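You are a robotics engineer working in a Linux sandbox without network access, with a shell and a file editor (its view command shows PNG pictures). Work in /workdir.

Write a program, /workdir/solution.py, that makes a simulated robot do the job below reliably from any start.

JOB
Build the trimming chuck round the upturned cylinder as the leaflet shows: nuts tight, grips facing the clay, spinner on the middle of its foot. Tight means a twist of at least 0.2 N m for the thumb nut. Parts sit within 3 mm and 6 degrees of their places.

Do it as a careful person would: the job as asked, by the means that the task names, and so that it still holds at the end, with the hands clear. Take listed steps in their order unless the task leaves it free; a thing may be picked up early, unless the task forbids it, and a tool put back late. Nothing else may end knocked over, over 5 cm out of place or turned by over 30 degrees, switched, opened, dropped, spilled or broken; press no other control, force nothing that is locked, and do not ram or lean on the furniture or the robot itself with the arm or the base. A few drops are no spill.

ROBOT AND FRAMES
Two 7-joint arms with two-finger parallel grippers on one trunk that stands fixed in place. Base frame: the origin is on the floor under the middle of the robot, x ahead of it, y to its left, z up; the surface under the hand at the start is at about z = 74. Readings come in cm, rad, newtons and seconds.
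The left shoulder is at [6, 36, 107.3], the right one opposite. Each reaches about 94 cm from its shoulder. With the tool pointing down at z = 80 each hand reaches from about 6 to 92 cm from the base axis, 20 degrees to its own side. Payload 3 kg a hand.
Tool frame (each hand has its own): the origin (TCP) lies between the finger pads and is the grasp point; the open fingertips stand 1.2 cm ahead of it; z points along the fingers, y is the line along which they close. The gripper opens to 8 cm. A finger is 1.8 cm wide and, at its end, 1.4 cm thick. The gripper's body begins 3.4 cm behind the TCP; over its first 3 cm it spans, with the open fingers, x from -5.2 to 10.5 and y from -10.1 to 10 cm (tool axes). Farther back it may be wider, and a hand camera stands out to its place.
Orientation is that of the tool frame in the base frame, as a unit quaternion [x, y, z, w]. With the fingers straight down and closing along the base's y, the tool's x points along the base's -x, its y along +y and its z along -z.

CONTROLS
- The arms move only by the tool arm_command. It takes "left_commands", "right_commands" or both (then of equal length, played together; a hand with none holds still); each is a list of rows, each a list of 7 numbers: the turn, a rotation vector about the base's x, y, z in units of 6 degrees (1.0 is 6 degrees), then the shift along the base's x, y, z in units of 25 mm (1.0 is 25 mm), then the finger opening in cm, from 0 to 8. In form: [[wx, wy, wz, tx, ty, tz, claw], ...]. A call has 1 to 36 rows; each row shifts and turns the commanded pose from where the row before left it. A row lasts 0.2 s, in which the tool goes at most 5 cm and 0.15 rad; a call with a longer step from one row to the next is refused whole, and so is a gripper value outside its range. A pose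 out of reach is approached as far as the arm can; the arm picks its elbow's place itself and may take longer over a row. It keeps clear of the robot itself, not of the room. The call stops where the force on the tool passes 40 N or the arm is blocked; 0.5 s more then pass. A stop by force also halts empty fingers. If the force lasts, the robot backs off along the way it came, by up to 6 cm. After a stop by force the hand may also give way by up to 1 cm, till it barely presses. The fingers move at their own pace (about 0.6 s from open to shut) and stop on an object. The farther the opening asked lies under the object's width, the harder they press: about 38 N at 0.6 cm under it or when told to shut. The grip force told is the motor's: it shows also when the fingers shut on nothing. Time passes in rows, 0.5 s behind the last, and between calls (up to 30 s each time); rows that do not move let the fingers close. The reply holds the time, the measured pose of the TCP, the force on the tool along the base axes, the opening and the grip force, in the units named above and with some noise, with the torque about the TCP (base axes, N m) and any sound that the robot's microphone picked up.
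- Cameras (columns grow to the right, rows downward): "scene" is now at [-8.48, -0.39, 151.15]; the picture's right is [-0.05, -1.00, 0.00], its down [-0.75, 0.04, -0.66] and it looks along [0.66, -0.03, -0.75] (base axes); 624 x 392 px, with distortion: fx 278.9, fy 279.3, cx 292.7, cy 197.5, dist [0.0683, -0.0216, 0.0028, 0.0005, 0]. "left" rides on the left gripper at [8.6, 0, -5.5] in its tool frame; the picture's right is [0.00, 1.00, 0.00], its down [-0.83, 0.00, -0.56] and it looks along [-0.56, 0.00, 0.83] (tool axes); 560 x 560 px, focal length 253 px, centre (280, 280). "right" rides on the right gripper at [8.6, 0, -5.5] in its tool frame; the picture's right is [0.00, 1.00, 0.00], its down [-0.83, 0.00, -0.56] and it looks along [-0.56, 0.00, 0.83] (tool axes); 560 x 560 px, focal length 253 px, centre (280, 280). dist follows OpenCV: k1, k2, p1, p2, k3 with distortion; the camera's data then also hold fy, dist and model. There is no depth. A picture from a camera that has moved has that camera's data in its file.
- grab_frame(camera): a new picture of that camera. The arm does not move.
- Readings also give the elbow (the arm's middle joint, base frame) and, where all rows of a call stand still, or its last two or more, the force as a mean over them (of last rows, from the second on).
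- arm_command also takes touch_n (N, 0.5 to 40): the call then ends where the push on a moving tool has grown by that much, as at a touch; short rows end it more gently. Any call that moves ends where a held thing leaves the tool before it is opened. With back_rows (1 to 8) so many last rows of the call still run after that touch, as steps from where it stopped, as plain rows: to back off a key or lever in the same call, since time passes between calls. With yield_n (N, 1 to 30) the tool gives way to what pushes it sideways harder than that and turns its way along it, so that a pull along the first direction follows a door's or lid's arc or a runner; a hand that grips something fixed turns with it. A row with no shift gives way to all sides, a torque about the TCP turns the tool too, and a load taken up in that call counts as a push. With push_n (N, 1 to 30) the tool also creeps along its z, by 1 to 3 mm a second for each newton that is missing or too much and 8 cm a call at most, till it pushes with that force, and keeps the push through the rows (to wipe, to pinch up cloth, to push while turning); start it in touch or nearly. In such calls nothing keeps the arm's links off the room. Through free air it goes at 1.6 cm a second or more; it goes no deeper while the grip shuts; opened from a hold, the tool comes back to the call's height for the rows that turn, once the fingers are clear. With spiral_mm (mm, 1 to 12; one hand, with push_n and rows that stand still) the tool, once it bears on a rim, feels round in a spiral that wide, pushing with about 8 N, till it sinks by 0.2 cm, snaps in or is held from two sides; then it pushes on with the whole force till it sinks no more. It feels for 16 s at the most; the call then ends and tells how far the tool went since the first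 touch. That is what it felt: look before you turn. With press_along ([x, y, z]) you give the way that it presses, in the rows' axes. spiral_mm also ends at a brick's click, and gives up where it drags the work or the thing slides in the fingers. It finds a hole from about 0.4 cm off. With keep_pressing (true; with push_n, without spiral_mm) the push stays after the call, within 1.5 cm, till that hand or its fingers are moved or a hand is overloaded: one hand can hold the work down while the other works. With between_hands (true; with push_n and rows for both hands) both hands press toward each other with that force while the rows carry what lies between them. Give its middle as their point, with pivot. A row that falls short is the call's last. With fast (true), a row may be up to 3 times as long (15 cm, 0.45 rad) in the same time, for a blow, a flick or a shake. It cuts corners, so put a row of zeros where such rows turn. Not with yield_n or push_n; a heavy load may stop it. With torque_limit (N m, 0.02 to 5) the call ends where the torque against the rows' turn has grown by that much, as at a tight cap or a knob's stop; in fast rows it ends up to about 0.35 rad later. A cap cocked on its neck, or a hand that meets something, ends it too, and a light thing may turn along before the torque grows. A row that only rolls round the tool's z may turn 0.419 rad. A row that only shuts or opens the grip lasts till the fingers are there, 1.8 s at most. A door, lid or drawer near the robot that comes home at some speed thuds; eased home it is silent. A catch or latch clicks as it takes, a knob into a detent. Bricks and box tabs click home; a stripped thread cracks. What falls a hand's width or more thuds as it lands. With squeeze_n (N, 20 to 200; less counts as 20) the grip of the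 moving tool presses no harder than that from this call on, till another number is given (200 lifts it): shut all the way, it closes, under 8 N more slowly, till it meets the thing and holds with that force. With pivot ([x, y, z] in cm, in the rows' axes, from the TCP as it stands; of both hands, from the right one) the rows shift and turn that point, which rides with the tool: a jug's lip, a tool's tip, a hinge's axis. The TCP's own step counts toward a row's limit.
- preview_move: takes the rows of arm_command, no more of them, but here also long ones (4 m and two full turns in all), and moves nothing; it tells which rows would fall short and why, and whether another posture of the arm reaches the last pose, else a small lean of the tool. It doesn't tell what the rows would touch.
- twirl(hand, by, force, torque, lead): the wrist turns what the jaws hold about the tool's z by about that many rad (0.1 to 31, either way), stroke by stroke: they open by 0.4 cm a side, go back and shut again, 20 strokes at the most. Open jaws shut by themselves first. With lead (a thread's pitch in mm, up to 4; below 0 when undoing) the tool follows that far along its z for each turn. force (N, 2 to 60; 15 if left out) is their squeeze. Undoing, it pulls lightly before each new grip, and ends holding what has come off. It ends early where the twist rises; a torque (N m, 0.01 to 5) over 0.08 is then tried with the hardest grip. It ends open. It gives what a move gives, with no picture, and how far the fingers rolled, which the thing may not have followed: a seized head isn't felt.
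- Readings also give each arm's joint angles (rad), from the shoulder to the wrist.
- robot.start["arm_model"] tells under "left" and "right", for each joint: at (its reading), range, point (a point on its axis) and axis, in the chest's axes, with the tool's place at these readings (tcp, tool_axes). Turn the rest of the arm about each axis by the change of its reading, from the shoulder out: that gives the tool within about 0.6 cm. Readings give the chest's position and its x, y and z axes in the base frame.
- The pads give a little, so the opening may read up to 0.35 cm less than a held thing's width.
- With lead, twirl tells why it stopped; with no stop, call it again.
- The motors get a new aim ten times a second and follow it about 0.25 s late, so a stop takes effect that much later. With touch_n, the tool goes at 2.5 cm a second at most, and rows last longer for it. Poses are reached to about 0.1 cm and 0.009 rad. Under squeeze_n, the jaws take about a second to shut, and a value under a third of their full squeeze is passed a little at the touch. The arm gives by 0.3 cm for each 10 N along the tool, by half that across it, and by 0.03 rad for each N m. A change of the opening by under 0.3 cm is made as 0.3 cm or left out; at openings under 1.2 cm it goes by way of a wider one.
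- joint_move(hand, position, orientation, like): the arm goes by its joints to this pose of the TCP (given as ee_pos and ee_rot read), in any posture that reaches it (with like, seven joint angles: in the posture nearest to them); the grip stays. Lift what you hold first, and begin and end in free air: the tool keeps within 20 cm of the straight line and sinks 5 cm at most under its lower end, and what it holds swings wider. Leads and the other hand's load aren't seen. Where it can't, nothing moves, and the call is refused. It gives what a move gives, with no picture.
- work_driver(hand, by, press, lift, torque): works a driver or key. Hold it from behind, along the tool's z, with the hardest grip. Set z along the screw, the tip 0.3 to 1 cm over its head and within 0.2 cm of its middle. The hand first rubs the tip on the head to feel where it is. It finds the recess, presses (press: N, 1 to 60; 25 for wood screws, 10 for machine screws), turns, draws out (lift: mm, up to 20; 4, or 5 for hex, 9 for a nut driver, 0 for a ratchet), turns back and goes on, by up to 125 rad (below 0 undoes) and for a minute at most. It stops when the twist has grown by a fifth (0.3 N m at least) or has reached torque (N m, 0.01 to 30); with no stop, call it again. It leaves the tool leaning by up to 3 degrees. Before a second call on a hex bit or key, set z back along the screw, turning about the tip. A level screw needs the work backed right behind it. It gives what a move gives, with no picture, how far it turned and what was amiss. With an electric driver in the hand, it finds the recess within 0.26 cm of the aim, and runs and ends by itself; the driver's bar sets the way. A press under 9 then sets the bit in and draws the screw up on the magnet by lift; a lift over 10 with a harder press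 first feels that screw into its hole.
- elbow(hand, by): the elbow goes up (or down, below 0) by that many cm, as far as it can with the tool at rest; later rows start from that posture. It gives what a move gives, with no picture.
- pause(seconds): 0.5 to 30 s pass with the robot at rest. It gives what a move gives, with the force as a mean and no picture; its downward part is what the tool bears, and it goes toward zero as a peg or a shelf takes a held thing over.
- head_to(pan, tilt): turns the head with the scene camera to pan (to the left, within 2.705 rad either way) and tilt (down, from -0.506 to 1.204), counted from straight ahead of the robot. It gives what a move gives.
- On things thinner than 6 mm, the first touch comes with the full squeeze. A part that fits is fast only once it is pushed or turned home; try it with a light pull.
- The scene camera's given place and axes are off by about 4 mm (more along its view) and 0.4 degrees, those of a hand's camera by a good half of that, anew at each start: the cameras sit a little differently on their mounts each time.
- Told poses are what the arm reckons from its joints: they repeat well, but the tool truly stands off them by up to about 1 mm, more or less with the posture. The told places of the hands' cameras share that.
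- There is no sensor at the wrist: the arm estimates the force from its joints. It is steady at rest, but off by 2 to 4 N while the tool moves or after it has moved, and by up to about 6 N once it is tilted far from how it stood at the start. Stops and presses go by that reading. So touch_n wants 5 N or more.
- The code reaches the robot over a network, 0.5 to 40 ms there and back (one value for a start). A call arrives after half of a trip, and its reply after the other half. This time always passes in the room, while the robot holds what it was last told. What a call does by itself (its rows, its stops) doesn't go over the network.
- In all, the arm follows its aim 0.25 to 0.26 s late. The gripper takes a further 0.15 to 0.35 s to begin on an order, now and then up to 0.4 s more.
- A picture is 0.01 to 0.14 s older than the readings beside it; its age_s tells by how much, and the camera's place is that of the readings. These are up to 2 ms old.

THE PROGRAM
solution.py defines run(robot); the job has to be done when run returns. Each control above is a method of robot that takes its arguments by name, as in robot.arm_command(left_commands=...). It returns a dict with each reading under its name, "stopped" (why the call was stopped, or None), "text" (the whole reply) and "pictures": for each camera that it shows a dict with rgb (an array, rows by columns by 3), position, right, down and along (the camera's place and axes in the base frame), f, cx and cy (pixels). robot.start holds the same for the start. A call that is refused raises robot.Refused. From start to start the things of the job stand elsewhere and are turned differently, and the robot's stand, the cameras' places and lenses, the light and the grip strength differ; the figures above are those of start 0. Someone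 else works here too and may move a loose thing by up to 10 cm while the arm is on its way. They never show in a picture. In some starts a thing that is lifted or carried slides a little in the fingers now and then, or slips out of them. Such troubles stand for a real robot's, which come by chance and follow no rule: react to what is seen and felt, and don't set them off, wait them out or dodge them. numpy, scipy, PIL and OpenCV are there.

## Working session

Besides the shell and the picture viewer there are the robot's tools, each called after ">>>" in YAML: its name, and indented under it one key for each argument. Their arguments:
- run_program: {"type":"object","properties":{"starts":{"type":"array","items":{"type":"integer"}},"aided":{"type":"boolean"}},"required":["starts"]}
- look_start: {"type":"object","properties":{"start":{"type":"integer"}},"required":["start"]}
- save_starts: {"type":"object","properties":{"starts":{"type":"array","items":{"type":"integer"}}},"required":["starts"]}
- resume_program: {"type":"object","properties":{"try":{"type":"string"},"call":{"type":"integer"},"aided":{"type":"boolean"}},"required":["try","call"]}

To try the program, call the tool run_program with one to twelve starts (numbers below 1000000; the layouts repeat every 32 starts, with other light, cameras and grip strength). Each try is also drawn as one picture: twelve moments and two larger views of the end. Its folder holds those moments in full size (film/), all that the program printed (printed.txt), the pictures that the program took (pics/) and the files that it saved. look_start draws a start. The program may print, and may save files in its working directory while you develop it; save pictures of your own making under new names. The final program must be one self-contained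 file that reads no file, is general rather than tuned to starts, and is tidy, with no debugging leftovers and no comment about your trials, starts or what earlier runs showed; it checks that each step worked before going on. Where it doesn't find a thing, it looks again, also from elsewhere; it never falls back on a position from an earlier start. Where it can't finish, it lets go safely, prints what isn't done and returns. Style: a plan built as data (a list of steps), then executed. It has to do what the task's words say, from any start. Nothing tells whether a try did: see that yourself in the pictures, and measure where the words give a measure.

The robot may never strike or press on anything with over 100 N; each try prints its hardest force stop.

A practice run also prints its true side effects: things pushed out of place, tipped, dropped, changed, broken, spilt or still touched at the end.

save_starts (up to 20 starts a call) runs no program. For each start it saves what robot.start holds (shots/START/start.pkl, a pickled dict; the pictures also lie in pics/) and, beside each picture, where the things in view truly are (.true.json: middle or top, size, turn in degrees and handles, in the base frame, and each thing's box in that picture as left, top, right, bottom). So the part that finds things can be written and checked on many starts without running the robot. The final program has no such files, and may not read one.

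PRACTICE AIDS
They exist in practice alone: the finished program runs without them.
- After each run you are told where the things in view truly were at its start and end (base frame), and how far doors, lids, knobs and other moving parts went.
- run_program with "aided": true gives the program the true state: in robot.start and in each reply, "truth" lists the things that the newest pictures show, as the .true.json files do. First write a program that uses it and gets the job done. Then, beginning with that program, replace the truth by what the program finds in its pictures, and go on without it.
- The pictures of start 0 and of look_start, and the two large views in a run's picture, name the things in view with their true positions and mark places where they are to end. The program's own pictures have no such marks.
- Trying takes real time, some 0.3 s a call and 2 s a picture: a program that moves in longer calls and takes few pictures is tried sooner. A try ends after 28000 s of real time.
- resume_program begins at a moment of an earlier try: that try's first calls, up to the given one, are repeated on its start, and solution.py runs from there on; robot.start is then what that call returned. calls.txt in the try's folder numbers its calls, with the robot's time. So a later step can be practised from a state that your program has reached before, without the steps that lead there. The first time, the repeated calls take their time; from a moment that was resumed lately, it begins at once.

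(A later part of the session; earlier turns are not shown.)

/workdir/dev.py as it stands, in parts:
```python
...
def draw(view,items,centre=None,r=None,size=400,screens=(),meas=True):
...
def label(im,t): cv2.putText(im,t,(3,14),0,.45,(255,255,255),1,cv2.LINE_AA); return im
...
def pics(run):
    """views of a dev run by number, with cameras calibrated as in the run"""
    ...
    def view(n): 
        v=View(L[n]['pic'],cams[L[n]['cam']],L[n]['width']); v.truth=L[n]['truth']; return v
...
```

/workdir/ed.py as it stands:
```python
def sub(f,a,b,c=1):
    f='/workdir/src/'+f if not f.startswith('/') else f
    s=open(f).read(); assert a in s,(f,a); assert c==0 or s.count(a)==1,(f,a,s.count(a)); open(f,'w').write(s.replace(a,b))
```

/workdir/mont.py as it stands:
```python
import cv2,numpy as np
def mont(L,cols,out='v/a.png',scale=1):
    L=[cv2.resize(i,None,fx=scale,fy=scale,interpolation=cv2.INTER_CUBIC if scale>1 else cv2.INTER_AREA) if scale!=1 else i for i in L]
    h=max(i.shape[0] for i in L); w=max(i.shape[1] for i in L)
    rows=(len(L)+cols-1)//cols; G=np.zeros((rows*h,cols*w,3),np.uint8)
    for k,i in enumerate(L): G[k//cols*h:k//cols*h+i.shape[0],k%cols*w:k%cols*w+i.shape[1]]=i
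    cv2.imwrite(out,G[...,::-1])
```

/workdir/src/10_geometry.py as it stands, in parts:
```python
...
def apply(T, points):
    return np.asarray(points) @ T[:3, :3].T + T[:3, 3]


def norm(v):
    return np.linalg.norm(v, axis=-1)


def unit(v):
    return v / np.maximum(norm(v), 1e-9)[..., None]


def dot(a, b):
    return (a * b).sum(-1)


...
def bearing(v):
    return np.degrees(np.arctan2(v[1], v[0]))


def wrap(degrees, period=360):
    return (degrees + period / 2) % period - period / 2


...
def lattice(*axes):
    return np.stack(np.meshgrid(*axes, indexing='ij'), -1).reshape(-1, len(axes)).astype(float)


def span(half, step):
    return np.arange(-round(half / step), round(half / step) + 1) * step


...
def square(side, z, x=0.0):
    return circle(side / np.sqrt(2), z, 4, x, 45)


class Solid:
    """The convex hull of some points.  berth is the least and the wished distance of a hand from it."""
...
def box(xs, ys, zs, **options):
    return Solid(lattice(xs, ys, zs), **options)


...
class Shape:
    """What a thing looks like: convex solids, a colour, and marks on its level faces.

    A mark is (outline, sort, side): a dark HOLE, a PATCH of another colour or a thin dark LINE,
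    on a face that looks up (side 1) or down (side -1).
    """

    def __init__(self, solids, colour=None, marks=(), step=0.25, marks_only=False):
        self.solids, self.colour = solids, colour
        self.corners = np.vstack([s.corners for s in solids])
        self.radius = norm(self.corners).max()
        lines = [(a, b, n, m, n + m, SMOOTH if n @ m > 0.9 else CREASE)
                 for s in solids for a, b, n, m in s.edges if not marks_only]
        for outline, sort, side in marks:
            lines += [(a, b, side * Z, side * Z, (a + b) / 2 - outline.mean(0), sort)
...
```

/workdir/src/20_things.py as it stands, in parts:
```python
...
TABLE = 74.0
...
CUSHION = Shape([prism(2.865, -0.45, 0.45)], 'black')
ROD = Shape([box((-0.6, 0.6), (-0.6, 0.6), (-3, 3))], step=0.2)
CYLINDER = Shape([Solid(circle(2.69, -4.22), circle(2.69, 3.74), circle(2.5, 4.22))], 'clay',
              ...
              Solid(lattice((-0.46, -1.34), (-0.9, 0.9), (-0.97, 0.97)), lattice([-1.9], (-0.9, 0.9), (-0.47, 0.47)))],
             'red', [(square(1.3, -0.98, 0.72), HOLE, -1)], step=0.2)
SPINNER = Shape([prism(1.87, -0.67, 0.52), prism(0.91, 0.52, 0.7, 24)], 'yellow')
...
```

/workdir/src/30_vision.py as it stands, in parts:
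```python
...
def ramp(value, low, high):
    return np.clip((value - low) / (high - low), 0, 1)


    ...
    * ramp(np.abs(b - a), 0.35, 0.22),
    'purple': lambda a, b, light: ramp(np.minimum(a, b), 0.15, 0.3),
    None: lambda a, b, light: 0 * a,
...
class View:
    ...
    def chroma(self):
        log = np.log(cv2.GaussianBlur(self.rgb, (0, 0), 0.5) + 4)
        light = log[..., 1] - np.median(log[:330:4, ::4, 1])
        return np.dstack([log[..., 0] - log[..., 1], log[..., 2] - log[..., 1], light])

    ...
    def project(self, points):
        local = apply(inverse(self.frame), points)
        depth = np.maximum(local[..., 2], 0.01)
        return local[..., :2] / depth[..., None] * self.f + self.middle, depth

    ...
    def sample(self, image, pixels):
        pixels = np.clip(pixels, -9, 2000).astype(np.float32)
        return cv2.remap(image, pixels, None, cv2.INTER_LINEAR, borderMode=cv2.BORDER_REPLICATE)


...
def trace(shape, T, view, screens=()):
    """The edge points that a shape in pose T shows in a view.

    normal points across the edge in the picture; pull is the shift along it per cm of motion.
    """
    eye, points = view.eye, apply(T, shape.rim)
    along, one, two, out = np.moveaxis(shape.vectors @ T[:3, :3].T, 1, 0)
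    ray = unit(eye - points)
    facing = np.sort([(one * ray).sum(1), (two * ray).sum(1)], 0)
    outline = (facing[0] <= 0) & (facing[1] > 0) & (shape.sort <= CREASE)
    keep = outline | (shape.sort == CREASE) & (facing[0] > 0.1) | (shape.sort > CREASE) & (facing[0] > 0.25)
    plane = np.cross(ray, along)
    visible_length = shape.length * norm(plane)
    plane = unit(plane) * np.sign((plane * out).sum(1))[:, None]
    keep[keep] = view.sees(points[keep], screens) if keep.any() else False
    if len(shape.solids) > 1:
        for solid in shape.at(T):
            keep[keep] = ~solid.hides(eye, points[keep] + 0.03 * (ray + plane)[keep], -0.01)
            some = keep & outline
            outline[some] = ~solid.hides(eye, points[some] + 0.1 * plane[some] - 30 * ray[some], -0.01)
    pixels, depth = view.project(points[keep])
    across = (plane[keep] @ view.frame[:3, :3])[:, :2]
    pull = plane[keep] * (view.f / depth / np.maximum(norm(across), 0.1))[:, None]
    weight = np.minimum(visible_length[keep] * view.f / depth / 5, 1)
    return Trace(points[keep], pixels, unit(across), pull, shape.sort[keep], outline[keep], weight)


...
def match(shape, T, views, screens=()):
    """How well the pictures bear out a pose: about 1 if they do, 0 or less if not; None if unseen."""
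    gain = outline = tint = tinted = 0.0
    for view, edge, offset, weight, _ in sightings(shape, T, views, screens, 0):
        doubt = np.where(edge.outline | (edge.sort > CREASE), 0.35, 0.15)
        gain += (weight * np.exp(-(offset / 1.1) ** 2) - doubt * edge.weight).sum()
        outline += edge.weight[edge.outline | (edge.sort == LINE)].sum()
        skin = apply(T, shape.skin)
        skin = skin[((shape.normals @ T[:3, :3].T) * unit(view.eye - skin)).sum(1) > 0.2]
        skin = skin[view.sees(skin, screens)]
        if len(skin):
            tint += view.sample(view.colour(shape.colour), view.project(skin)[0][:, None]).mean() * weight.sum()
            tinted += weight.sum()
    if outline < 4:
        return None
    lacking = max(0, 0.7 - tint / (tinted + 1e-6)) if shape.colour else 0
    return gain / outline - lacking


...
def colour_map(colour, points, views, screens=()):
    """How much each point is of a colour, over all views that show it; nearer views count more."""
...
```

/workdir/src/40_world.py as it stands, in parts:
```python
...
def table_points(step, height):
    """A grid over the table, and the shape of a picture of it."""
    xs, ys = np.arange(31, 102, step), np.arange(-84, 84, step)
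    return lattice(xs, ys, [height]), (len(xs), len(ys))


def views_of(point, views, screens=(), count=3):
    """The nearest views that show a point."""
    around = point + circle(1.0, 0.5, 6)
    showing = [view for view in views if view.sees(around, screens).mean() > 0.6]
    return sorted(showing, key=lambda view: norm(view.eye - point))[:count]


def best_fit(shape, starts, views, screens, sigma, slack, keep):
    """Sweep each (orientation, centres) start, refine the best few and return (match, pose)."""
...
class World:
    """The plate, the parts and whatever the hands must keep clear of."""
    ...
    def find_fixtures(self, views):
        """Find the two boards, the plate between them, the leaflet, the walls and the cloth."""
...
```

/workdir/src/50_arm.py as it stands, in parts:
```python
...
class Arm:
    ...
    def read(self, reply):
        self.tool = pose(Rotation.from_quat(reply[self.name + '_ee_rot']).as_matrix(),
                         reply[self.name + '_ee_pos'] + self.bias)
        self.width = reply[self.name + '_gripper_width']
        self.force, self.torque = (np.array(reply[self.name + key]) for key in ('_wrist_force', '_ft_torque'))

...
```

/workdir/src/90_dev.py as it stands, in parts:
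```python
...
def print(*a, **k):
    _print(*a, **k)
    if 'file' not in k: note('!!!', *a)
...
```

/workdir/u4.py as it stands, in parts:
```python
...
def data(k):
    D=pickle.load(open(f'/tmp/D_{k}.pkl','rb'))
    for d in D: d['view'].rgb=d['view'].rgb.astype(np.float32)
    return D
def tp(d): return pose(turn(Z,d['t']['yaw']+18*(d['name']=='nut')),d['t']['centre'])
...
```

View /workdir/v/a.png

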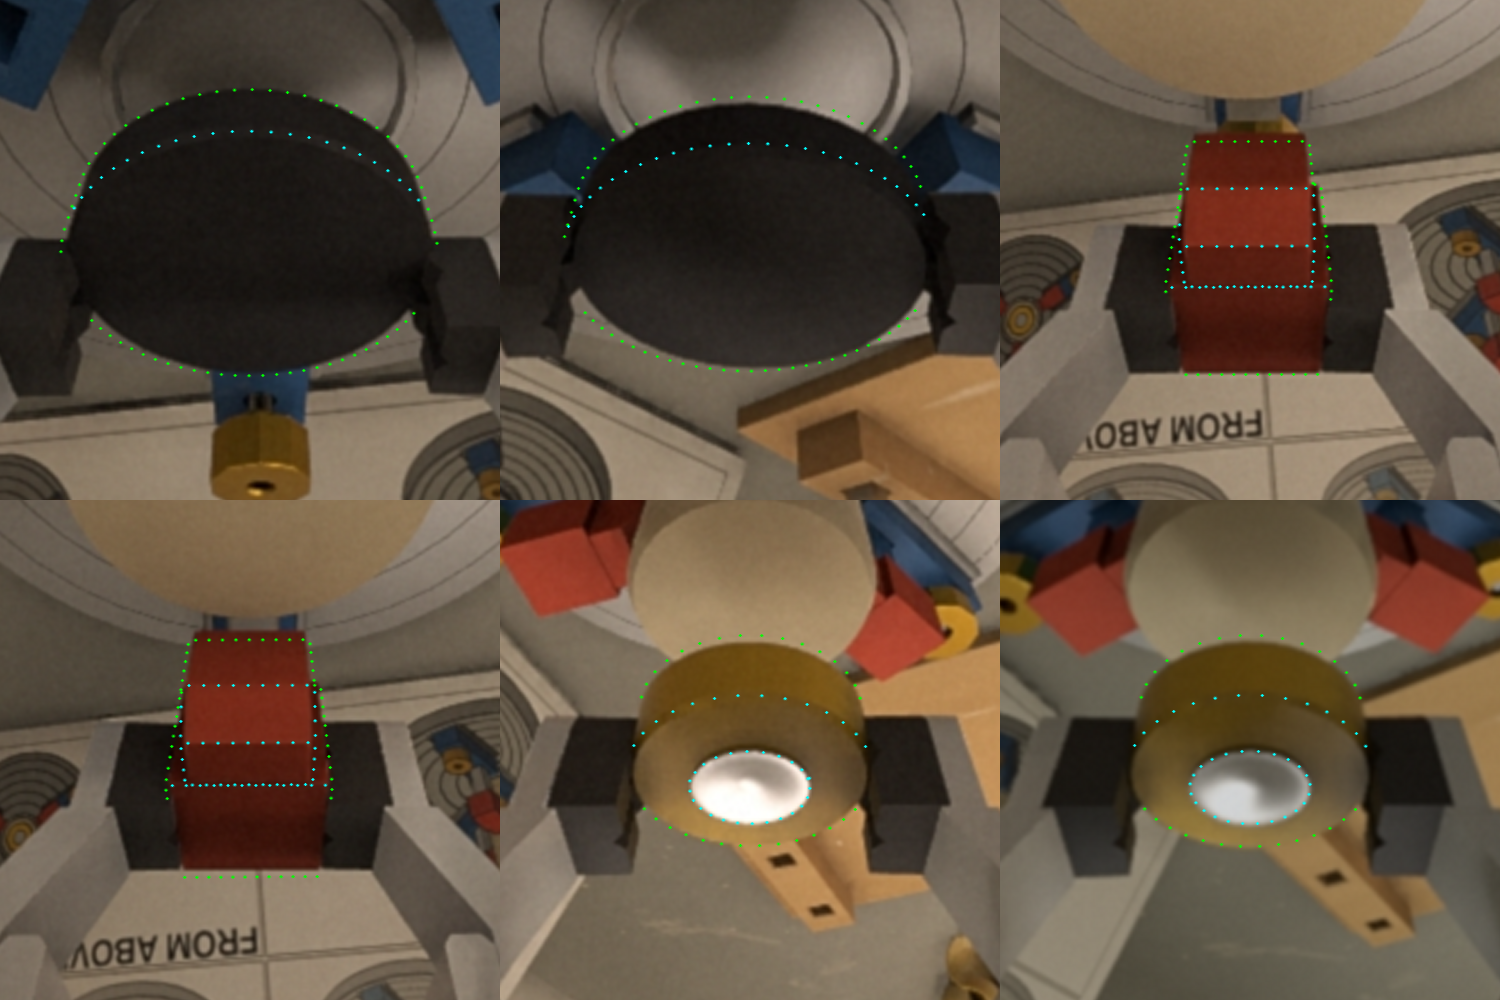

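```bash
cd /workdir && cat > w2.py <<'EOF'
exec(open('u4.py').read())
D=data('rod'); from collections import Counter; print(Counter((d['run'],d['what']) for d in D))
ims=[]
for what,n in (('follow',16),('load',8),('home',8)):
    G=[d for d in D if d['what']==what and norm(np.array(d['t']['centre'])-d['view'].tool[:3,3])<13]
    for d in [G[int(i)] for i in np.linspace(0,len(G)-1,n)]:
        T0=tp(d); ims.append(label(draw(d['view'],[],T0[:3,3]+1.5*Z,3.5,200),f"{d['run'][4:]} {d['n']}"))
mont(ims,8)
EOF
rm -f v/a.png; python3 w2.py
```

```text
Counter({('018_start7', 'follow'): 30, ('018_start3', 'follow'): 10, ('018_start2', 'follow'): 7, ('018_start4', 'follow'): 6, ('018_start9', 'follow'): 6, ('018_start2', 'load'): 5, ('018_start4', 'load'): 5, ('018_start9', 'load'): 5, ('018_start2', 'home'): 3, ('018_start4', 'home'): 3, ('018_start9', 'home'): 3, ('018_start13', 'follow'): 3, ('018_start6', 'follow'): 2, ('018_start3', 'load'): 1, ('018_start3', 'home'): 1})
```

View /workdir/v/a.png

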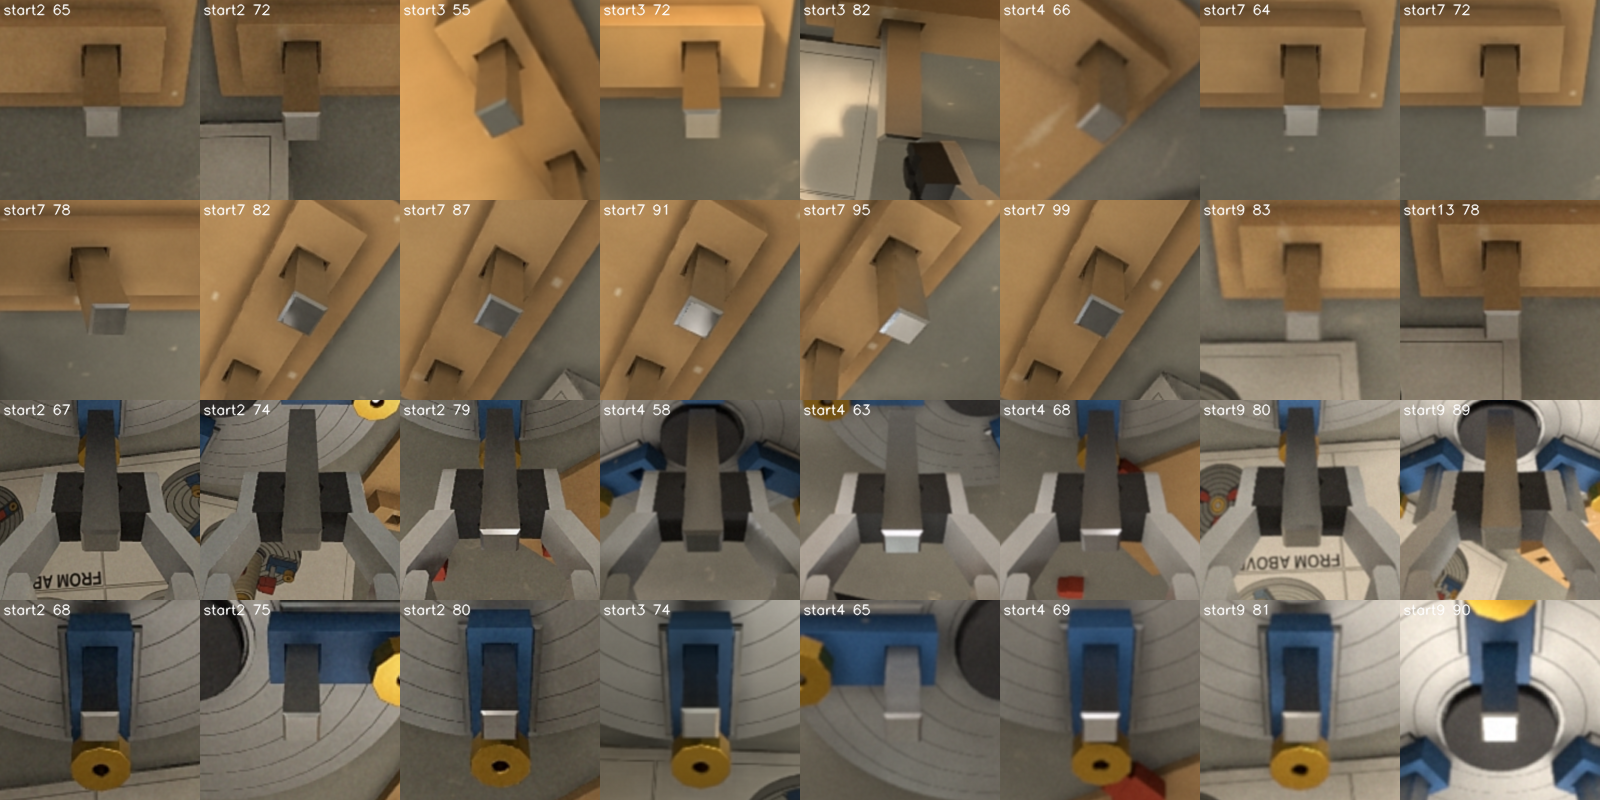

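```bash
cd /workdir && cp -r src /tmp/src_ctx4 && python3 - <<'EOF'
from ed import sub
sub('20_things.py',"square(1.3, -0.98, 0.72)","square(1.5, -0.98, 0.72)")
sub('10_geometry.py','''    on a face that looks up (side 1) or down (side -1).
    """
''','''    on a face that looks up (side 1) or down (side -1).  Steel mirrors its surroundings, so only the
    face that is turned up stands out.
    """
''')
sub('30_vision.py','''    plane = np.cross(ray, along)
    visible_length = shape.length * norm(plane)
''','''    plane = np.cross(ray, along)
    visible_length = shape.length * norm(plane)
    if shape.colour == 'steel':
        top = keep & (np.maximum(one[:, 2], two[:, 2]) > 0.7)
        outline, out = top, np.where(top[:, None], out * [1, 1, 0], out)
        visible_length *= np.where(top, 1, 0.15)
''')
sub('30_vision.py','''        skin = apply(T, shape.skin)
        skin = skin[((shape.normals @ T[:3, :3].T) * unit(view.eye - skin)).sum(1) > 0.2]
''','''        skin, normals = apply(T, shape.skin), shape.normals @ T[:3, :3].T
        skin = skin[(dot(normals, unit(view.eye - skin)) > 0.2) & ((normals[:, 2] > 0.5) | (shape.colour != 'steel'))]
''')
sub('30_vision.py','''    'purple':''','''    'steel': lambda a, b, light: ramp(np.abs(a - b), 0.35, 0.2) * ramp(light, -0.8, -0.55),
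    'purple':''')
sub('20_things.py',"ROD = Shape([box((-0.6, 0.6), (-0.6, 0.6), (-3, 3))], step=0.2)","ROD = Shape([box((-0.6, 0.6), (-0.6, 0.6), (-3, 3))], 'steel', step=0.15)")
EOF
cat > w3.py <<'EOF'
exec(open('u4.py').read())
D=[d for d in data('rod') if d['what']!='load' and d['t']['tilt']<5 and norm(np.array(d['t']['centre'])-d['view'].tool[:3,3])<16]
ims=[]
for d in D:
    v=d['view']; T0=tp(d); T0[2,3]=77.9 if T0[2,3]<78.5 else 79.2
    c=v.chroma(); px=v.project(apply(T0,lattice((-.25,0,.25),(-.25,0,.25),[3])))[0]; ch=v.sample(c,px[:,None])[:,0].mean(0); ch[:2]-=np.median(v.camera.casts[:6],0)
    out=[]
    for off in ((.25,-.2,0),(0,2.5,0),(-3,0,0)):
        g,T=best_fit(ROD,[(T0[:3,:3],T0[:3,3]+off+lattice(span(.5,.1),span(.5,.1),[0]))],[v],(),(.3,.3,.003,.01,.01,3),.2,1)
        out.append(g)
        if len(out)==1: e=(T-T0)[:2,3]; y=wrap(bearing(T[:,0])-bearing(T0[:,0]),90)
    print(d['run'][4:],d['n'],d['what'],ch,np.array(out),e,round(y,1))
EOF
python3 w3.py
```

```text
start2 65 follow [-0.02  0.05  0.09] [ 0.39  0.08 -0.89] [-0.18  0.03] -0.5
start2 66 follow [-0.01  0.04 -0.01] [ 0.48 -0.15 -0.87] [-0.17  0.04] -0.1
start2 68 home [-0.01  0.04  0.1 ] [ 0.7   0.01 -0.55] [-0.08 -0.01] 0.0
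start2 69 follow [-0.01  0.05  0.13] [ 0.38  0.05 -0.81] [-0.11  0.05] -0.3
start2 71 follow [-0.01  0.05  0.09] [ 0.38  0.03 -0.84] [-0.11  0.04] -0.3
start2 72 follow [-0.01  0.04  0.03] [ 0.5  -0.13 -0.89] [-0.16  0.03] -0.1
start2 75 home [-0.03  0.08  0.32] [ 0.38 -0.15 -0.79] [-0.13 -0.  ] -0.2
start2 76 follow [-0.02  0.05  0.07] [ 0.43  0.   -0.95] [-0.14  0.  ] -0.2
start2 77 follow [-0.    0.04 -0.02] [ 0.47 -0.13 -0.87] [-0.11  0.05] 0.3
start2 80 home [-0.01  0.07 -0.03] [ 0.51 -0.02 -0.07] [0.09 0.15] -0.2
start3 53 follow [-0.03  0.05 -0.16] [ 0.47 -0.92 -1.04] [0.07 0.22] -0.3
start3 55 follow [-0.01  0.02 -0.15] [ 0.53 -0.9  -1.05] [0.1  0.25] 0.2
start3 57 follow [-0.04  0.06 -0.19] [ 0.42 -0.94  0.06] [0.07 0.23] -0.2
start3 59 follow [-0.02  0.04 -0.16] [ 0.51 -0.98 -1.07] [0.12 0.22] 0.4
start3 71 follow [0.   0.04 0.07] [ 0.49  0.03 -0.94] [-0.18  0.03] 0.1
start3 72 follow [ 0.02 -0.    0.04] [ 0.39 -0.19 -0.92] [-0.22  0.01] -0.4
start3 74 home [-0.04  0.1   0.17] [ 0.62 -0.   -0.86] [-0.21  0.  ] 0.4
start3 79 follow [ 0.04 -0.02 -0.59] [ 0.73 -1.    0.11] [-0.31 -0.14] 0.3
start3 80 follow [0.01 0.02 0.17] [ 0.49 -0.28 -0.93] [-0.24 -0.08] -0.1
start3 81 follow [0.02 0.01 0.27] [ 0.42 -0.29 -0.95] [-0.21 -0.09] 0.1
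start3 82 follow [-0.    0.01 -0.04] [ 0.36 -0.22 -0.08] [-0.25 -0.11] 0.4
start4 56 follow [-0.    0.02 -0.09] [ 0.59 -0.98 -1.02] [0.12 0.02] 0.5
start4 57 follow [0.   0.03 0.02] [ 0.42 -0.91 -0.98] [-0.02  0.05] 0.0
start4 60 home [-0.01  0.03 -0.06] [0.62 0.03 0.05] [ 0.13 -0.13] -0.4
start4 61 follow [-0.01  0.03 -0.07] [ 0.52 -0.97 -1.  ] [0.1  0.03] 0.3
start4 62 follow [0.   0.04 0.08] [ 0.46 -0.91 -1.03] [0.01 0.09] 0.0
start4 65 home [-0.02  0.03 -0.14] [ 0.19 -0.17 -0.18] [ 0.1  -0.03] -0.1
start4 66 follow [-0.    0.01 -0.16] [ 0.44 -1.   -0.82] [0.09 0.04] 0.1
start4 67 follow [-0.    0.03 -0.  ] [ 0.22 -0.24 -0.89] [-0.13  0.06] 0.1
start4 69 home [-0.    0.04  0.07] [ 0.37 -0.13 -0.21] [0.07 0.11] 0.4
start6 61 follow [ 0.01  0.02 -0.01] [ 0.64 -0.93 -1.05] [0.05 0.11] -0.5
start6 63 follow [ 0.01  0.02 -0.02] [ 0.41 -0.93 -1.05] [0.08 0.14] -0.2
start7 64 follow [-0.    0.04  0.1 ] [ 0.34  0.02 -0.89] [-0.19  0.08] 0.6
start7 66 follow [0.01 0.04 0.09] [ 0.39  0.   -0.88] [-0.19 -0.03] -0.3
start7 68 follow [0.   0.03 0.06] [ 0.25 -0.   -0.87] [-0.21  0.01] -0.2
start7 70 follow [0.01 0.04 0.08] [ 0.27  0.05 -0.85] [-0.21 -0.  ] -0.3
start7 72 follow [0.   0.04 0.07] [ 0.24  0.01 -0.84] [-0.17 -0.02] -0.2
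start7 74 follow [0.01 0.04 0.12] [ 0.38 -0.   -0.9 ] [-0.2   0.03] -0.1
start7 76 follow [ 0.02  0.01 -0.56] [ 0.39  0.04 -0.94] [-0.21  0.1 ] -0.1
start7 77 follow [ 0.02  0.01 -0.1 ] [ 0.36 -0.22 -0.92] [-0.32  0.01] 0.0
start7 78 follow [ 0.01  0.   -0.38] [ 0.39 -0.04 -0.93] [-0.2  -0.03] 0.1
start7 79 follow [ 0.06 -0.05 -0.1 ] [ 0.63 -0.92 -0.96] [-0.12  0.39] 0.2
start7 80 follow [-0.    0.05  0.14] [ 0.45  0.   -0.93] [-0.14  0.22] -0.0
start7 81 follow [-0.    0.04 -0.58] [ 0.35 -0.92 -0.96] [-0.06  0.13] -0.1
start7 82 follow [ 0.01  0.03 -0.51] [ 0.32 -0.87 -0.98] [-0.02  0.23] 0.3
start7 83 follow [-0.    0.06  0.18] [ 0.44 -0.05 -0.93] [-0.19  0.22] 0.2
start7 84 follow [-0.    0.04 -0.49] [ 0.42 -0.96 -0.98] [-0.03  0.18] 0.2
start7 85 follow [-0.01  0.08  0.06] [ 0.49 -0.86 -1.02] [-0.02  0.18] -0.2
start7 86 follow [-0.    0.06  0.17] [ 0.48 -0.03 -0.94] [-0.11  0.17] 0.2
start7 87 follow [-0.    0.05 -0.47] [ 0.46 -0.94 -0.98] [-0.07  0.15] 0.1
start7 88 follow [-0.    0.07  0.01] [ 0.48 -0.88 -1.  ] [-0.05  0.18] 0.2
start7 89 follow [-0.    0.06  0.17] [ 0.47 -0.03 -0.92] [-0.14  0.2 ] 0.1
start7 90 follow [-0.01  0.05 -0.5 ] [ 0.51 -0.93 -0.99] [-0.04  0.14] 0.4
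start7 91 follow [-0.01  0.08  0.23] [ 0.52 -0.86 -1.02] [-0.04  0.18] 0.1
start7 92 follow [-0.    0.06  0.17] [ 0.47 -0.04 -0.93] [-0.16  0.16] 0.1
start7 93 follow [ 0.    0.05 -0.56] [ 0.37 -0.94 -0.98] [-0.02  0.16] 0.1
start7 94 follow [-0.01  0.08  0.27] [ 0.49 -0.87 -1.03] [-0.02  0.17] 0.3
start7 95 follow [-0.    0.06  0.17] [ 0.46 -0.02 -0.93] [-0.09  0.14] 0.0
start7 96 follow [-0.01  0.05 -0.55] [ 0.4  -0.94 -0.99] [-0.06  0.1 ] 0.1
start7 97 follow [-0.01  0.09  0.26] [ 0.5  -0.86 -0.97] [-0.02  0.16] 0.3
start7 98 follow [-0.    0.06  0.18] [ 0.52 -0.02 -0.95] [-0.07  0.2 ] -0.1
start7 99 follow [-0.01  0.05 -0.52] [ 0.43 -0.96 -0.98] [-0.04  0.13] 0.2
start9 77 follow [ 0.01  0.02 -0.03] [ 0.4  -0.92 -1.03] [0.06 0.19] 0.0
start9 78 follow [0.   0.04 0.08] [ 0.48 -0.91 -1.01] [-0.01  0.24] 0.2
start9 81 home [-0.01  0.05  0.13] [ 0.56 -0.13 -0.88] [-0.07  0.05] 0.3
start9 82 follow [-0.01  0.07  0.16] [ 0.2   0.07 -0.89] [-0.13  0.19] 0.1
start9 83 follow [-0.01  0.05  0.07] [ 0.27 -0.01 -0.9 ] [-0.14  0.17] -0.3
start9 85 home [-0.02  0.08  0.36] [ 0.28 -0.21 -0.72] [-0.09 -0.05] -0.2
start9 86 follow [-0.01  0.07  0.12] [ 0.2  -0.03 -0.9 ] [-0.11 -0.05] -0.3
start9 87 follow [-0.    0.04 -0.02] [ 0.24 -0.   -0.91] [-0.15 -0.04] -0.1
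start9 90 home [-0.07  0.15  0.64] [ 0.3   0.05 -0.1 ] [-0.01 -0.18] -0.7
start13 71 follow [ 0.    0.03 -0.13] [ 0.67 -0.99 -0.99] [0.13 0.14] 0.1
start13 77 follow [-0.    0.03 -0.04] [ 0.36 -0.89 -0.  ] [0.07 0.15] -0.2
start13 78 follow [-0.01  0.04  0.02] [ 0.31 -0.22 -0.86] [-0.19  0.05] 0.3
```

```bash
cd /workdir && sed -i 's/two\[:, 2\]) > 0.7)/two[:, 2]) > 0.6)/' src/30_vision.py && cat > w3.py <<'EOF'
exec(open('u4.py').read())
D=[d for d in data('rod') if d['what']!='load' and d['t']['tilt']<5 and norm(np.array(d['t']['centre'])-d['view'].tool[:3,3])<16]
D=[d for d in D if d['run']!='018_start7' or d['n']%3==0]
def bev(b,s=1.2,h=3): return Shape([Solid(square(s,b-h),square(s,h-b),square(s-2*b,-h),square(s-2*b,h))],'steel',step=.15)
for name,S in dict(box=ROD,low=Shape([box((-0.6, 0.6), (-0.6, 0.6), (-2.88, 2.88))], 'steel', step=0.15),b6=bev(.06),b10=bev(.1),b14=bev(.14)).items():
  rows=[]
  for d in D:
    v=d['view']; T0=tp(d); T0[2,3]=77.9 if T0[2,3]<78.5 else 79.2
    out=[]
    for off in ((.25,-.2,0),(0,2.5,0)):
        g,T=best_fit(S,[(T0[:3,:3],T0[:3,3]+off+lattice(span(.5,.1),span(.5,.1),[0]))],[v],(),(.3,.3,.003,.01,.01,3),.2,1)
        out.append(g)
        if len(out)==1: e=(T-T0)[:3,3]; u=unit((T0[:3,3]-v.eye)*[1,1,0]); e=[e@u,e@np.cross(Z,u)]
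    rows.append(out+e)
  rows=np.array(rows); print(name,rows.mean(0),rows.std(0),rows.min(0),rows.max(0))
EOF
python3 w3.py
```

```text
box [ 0.43 -0.45 -0.16  0.02] [0.13 0.44 0.06 0.05] [ 0.19 -1.   -0.33 -0.09] [ 0.73  0.08 -0.05  0.19]
low [ 0.45 -0.42 -0.07  0.01] [0.14 0.46 0.06 0.05] [ 0.17 -1.01 -0.18 -0.09] [0.74 0.15 0.06 0.19]
b6 [ 0.28 -0.47 -0.12  0.01] [0.09 0.42 0.07 0.05] [ 0.04 -1.01 -0.42 -0.07] [0.45 0.03 0.01 0.13]
b10 [ 0.36 -0.48 -0.08  0.02] [0.09 0.42 0.06 0.04] [ 0.18 -1.01 -0.31 -0.05] [0.59 0.03 0.05 0.14]
b14 [ 0.28 -0.48 -0.05  0.02] [0.09 0.42 0.06 0.04] [ 0.09 -1.   -0.17 -0.07] [0.45 0.03 0.07 0.15]
```

```bash
cd /workdir && python3 - <<'EOF'
from ed import sub
sub('30_vision.py','''        outline, out = top, np.where(top[:, None], out * [1, 1, 0], out)
''','''        outline, out = top, np.where(top[:, None], out * [1, 1, 0], out)
        points[top, 2] -= BEVEL
''')
sub('20_things.py','''ROD = Shape(''','''BEVEL = 0.17
ROD = Shape(''')
EOF
grep -n "cushion" runs/018_start13/log.txt | sed 's/  */ /g' | cut -c1-150 | head -12
cat > w4.py <<'EOF'
exec(open('dev.py').read())
ims=[]
for s in (10,2,3,4,6,7,9,13):
    V=pics(f'018_start{s}'); views=[V(n) for n in range(1,9)]
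    w=World(); w.find_fixtures(views); print(s,w.plate[:3,3],len(w.cloth))
    for c in w.cloth[:1]:
        m=c.centre*[1,1,0]+TABLE*Z
        v=views_of(m,views)[0]; im=draw(v,[],m,18,300); ims.append(im)
        space = m + lattice(span(18, 1), span(18, 1), range(1,7))
        heap = colour_map('yellow', space, views).reshape(37, 37, 6)
        h=(heap>.8).cumprod(2).sum(2)
        ims.append(cv2.resize(cv2.applyColorMap((h*42).astype(np.uint8),2),(300,300),interpolation=0))
    if s==13:
        pts,shape=table_points(.5,TABLE); im=colour_map('black',pts,views).reshape(shape); cv2.imwrite('v/b.png',cv2.resize(im*255,None,fx=3,fy=3))
mont(ims,4)
EOF
rm -f v/a.png v/b.png; python3 w4.py
```

```text
101:[524s c268 p46] ===== mount cushion 0 
102:[534s c270 p47] follow cushion -0.87 3.32 90.03 | true rod err [-20.09 39.51 -3.4 ] yaw -2/-90.0 tilt 0/0
103:[534s c270 p47] !!! mount cushion: the cushion is not where it was 
104:[583s c298 p60] follow cushion 0.42 0.38 0.35 | true cushion err [-0.22 0.1 0.05] yaw 3/-52.0 tilt 0/0
105:[583s c298 p60] move cushion left True 2.1 lean 0 0 open 7.56 
106:[590s c300 p61] follow cushion 0.31 0.08 3.97 | true cushion err [-0.18 0.04 0.04] yaw -1/-52.0 tilt 0/0
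108:[605s c310 p62] load 0.56 0.17 [-0.27 0.05 0.46] [ 0.02 -1.96 -0.03] | true cushion err [ 0.17 0.07 -0.36] yaw -6/-57.0 tilt 2/1
112:[615s c319 p63] home cushion 0.47 [-0.2 0.06 -0.01] [0.16 0.79 1.16] | true cushion err [ 0.01 0.05 -0.19] yaw -6/-57.0 tilt 1/2
114:[619s c321 p64] home cushion 0.5 [-0.22 0.06 0.02] [-0.28 1.1 1.7 ] | true cushion err [-0. 0.03 -0.16] yaw -5/-57.0 tilt 1/2
115:[619s c321 p64] follow cushion 0.45 0.02 2.84 | true cushion err [ 0.02 0.03 -0.15] yaw -3/-57.0 tilt 0/2
116:[627s c323 p65] follow cushion 0.48 0.01 3.43 | true cushion err [ 0.01 0.02 -0.15] yaw 1/-57.0 tilt 0/2
117:[627s c323 p65] move cushion left True 4.7 lean 0 0 open 7.56 
10 [66.04 -0.59 76.07] 1
2 [66.38  9.09 76.18] 1
3 [68.17 19.95 76.08] 1
4 [65.43 13.09 76.22] 1
6 [64.42 16.49 76.14] 1
7 [72.22  4.11 76.1 ] 1
9 [71.79 17.72 76.11] 1
13 [65.94 13.52 76.12] 1[ WARN:0@27.320] global loadsave.cpp:1063 imwrite_ Unsupported depth image for selected encoder is fallbacked to CV_8U.
```

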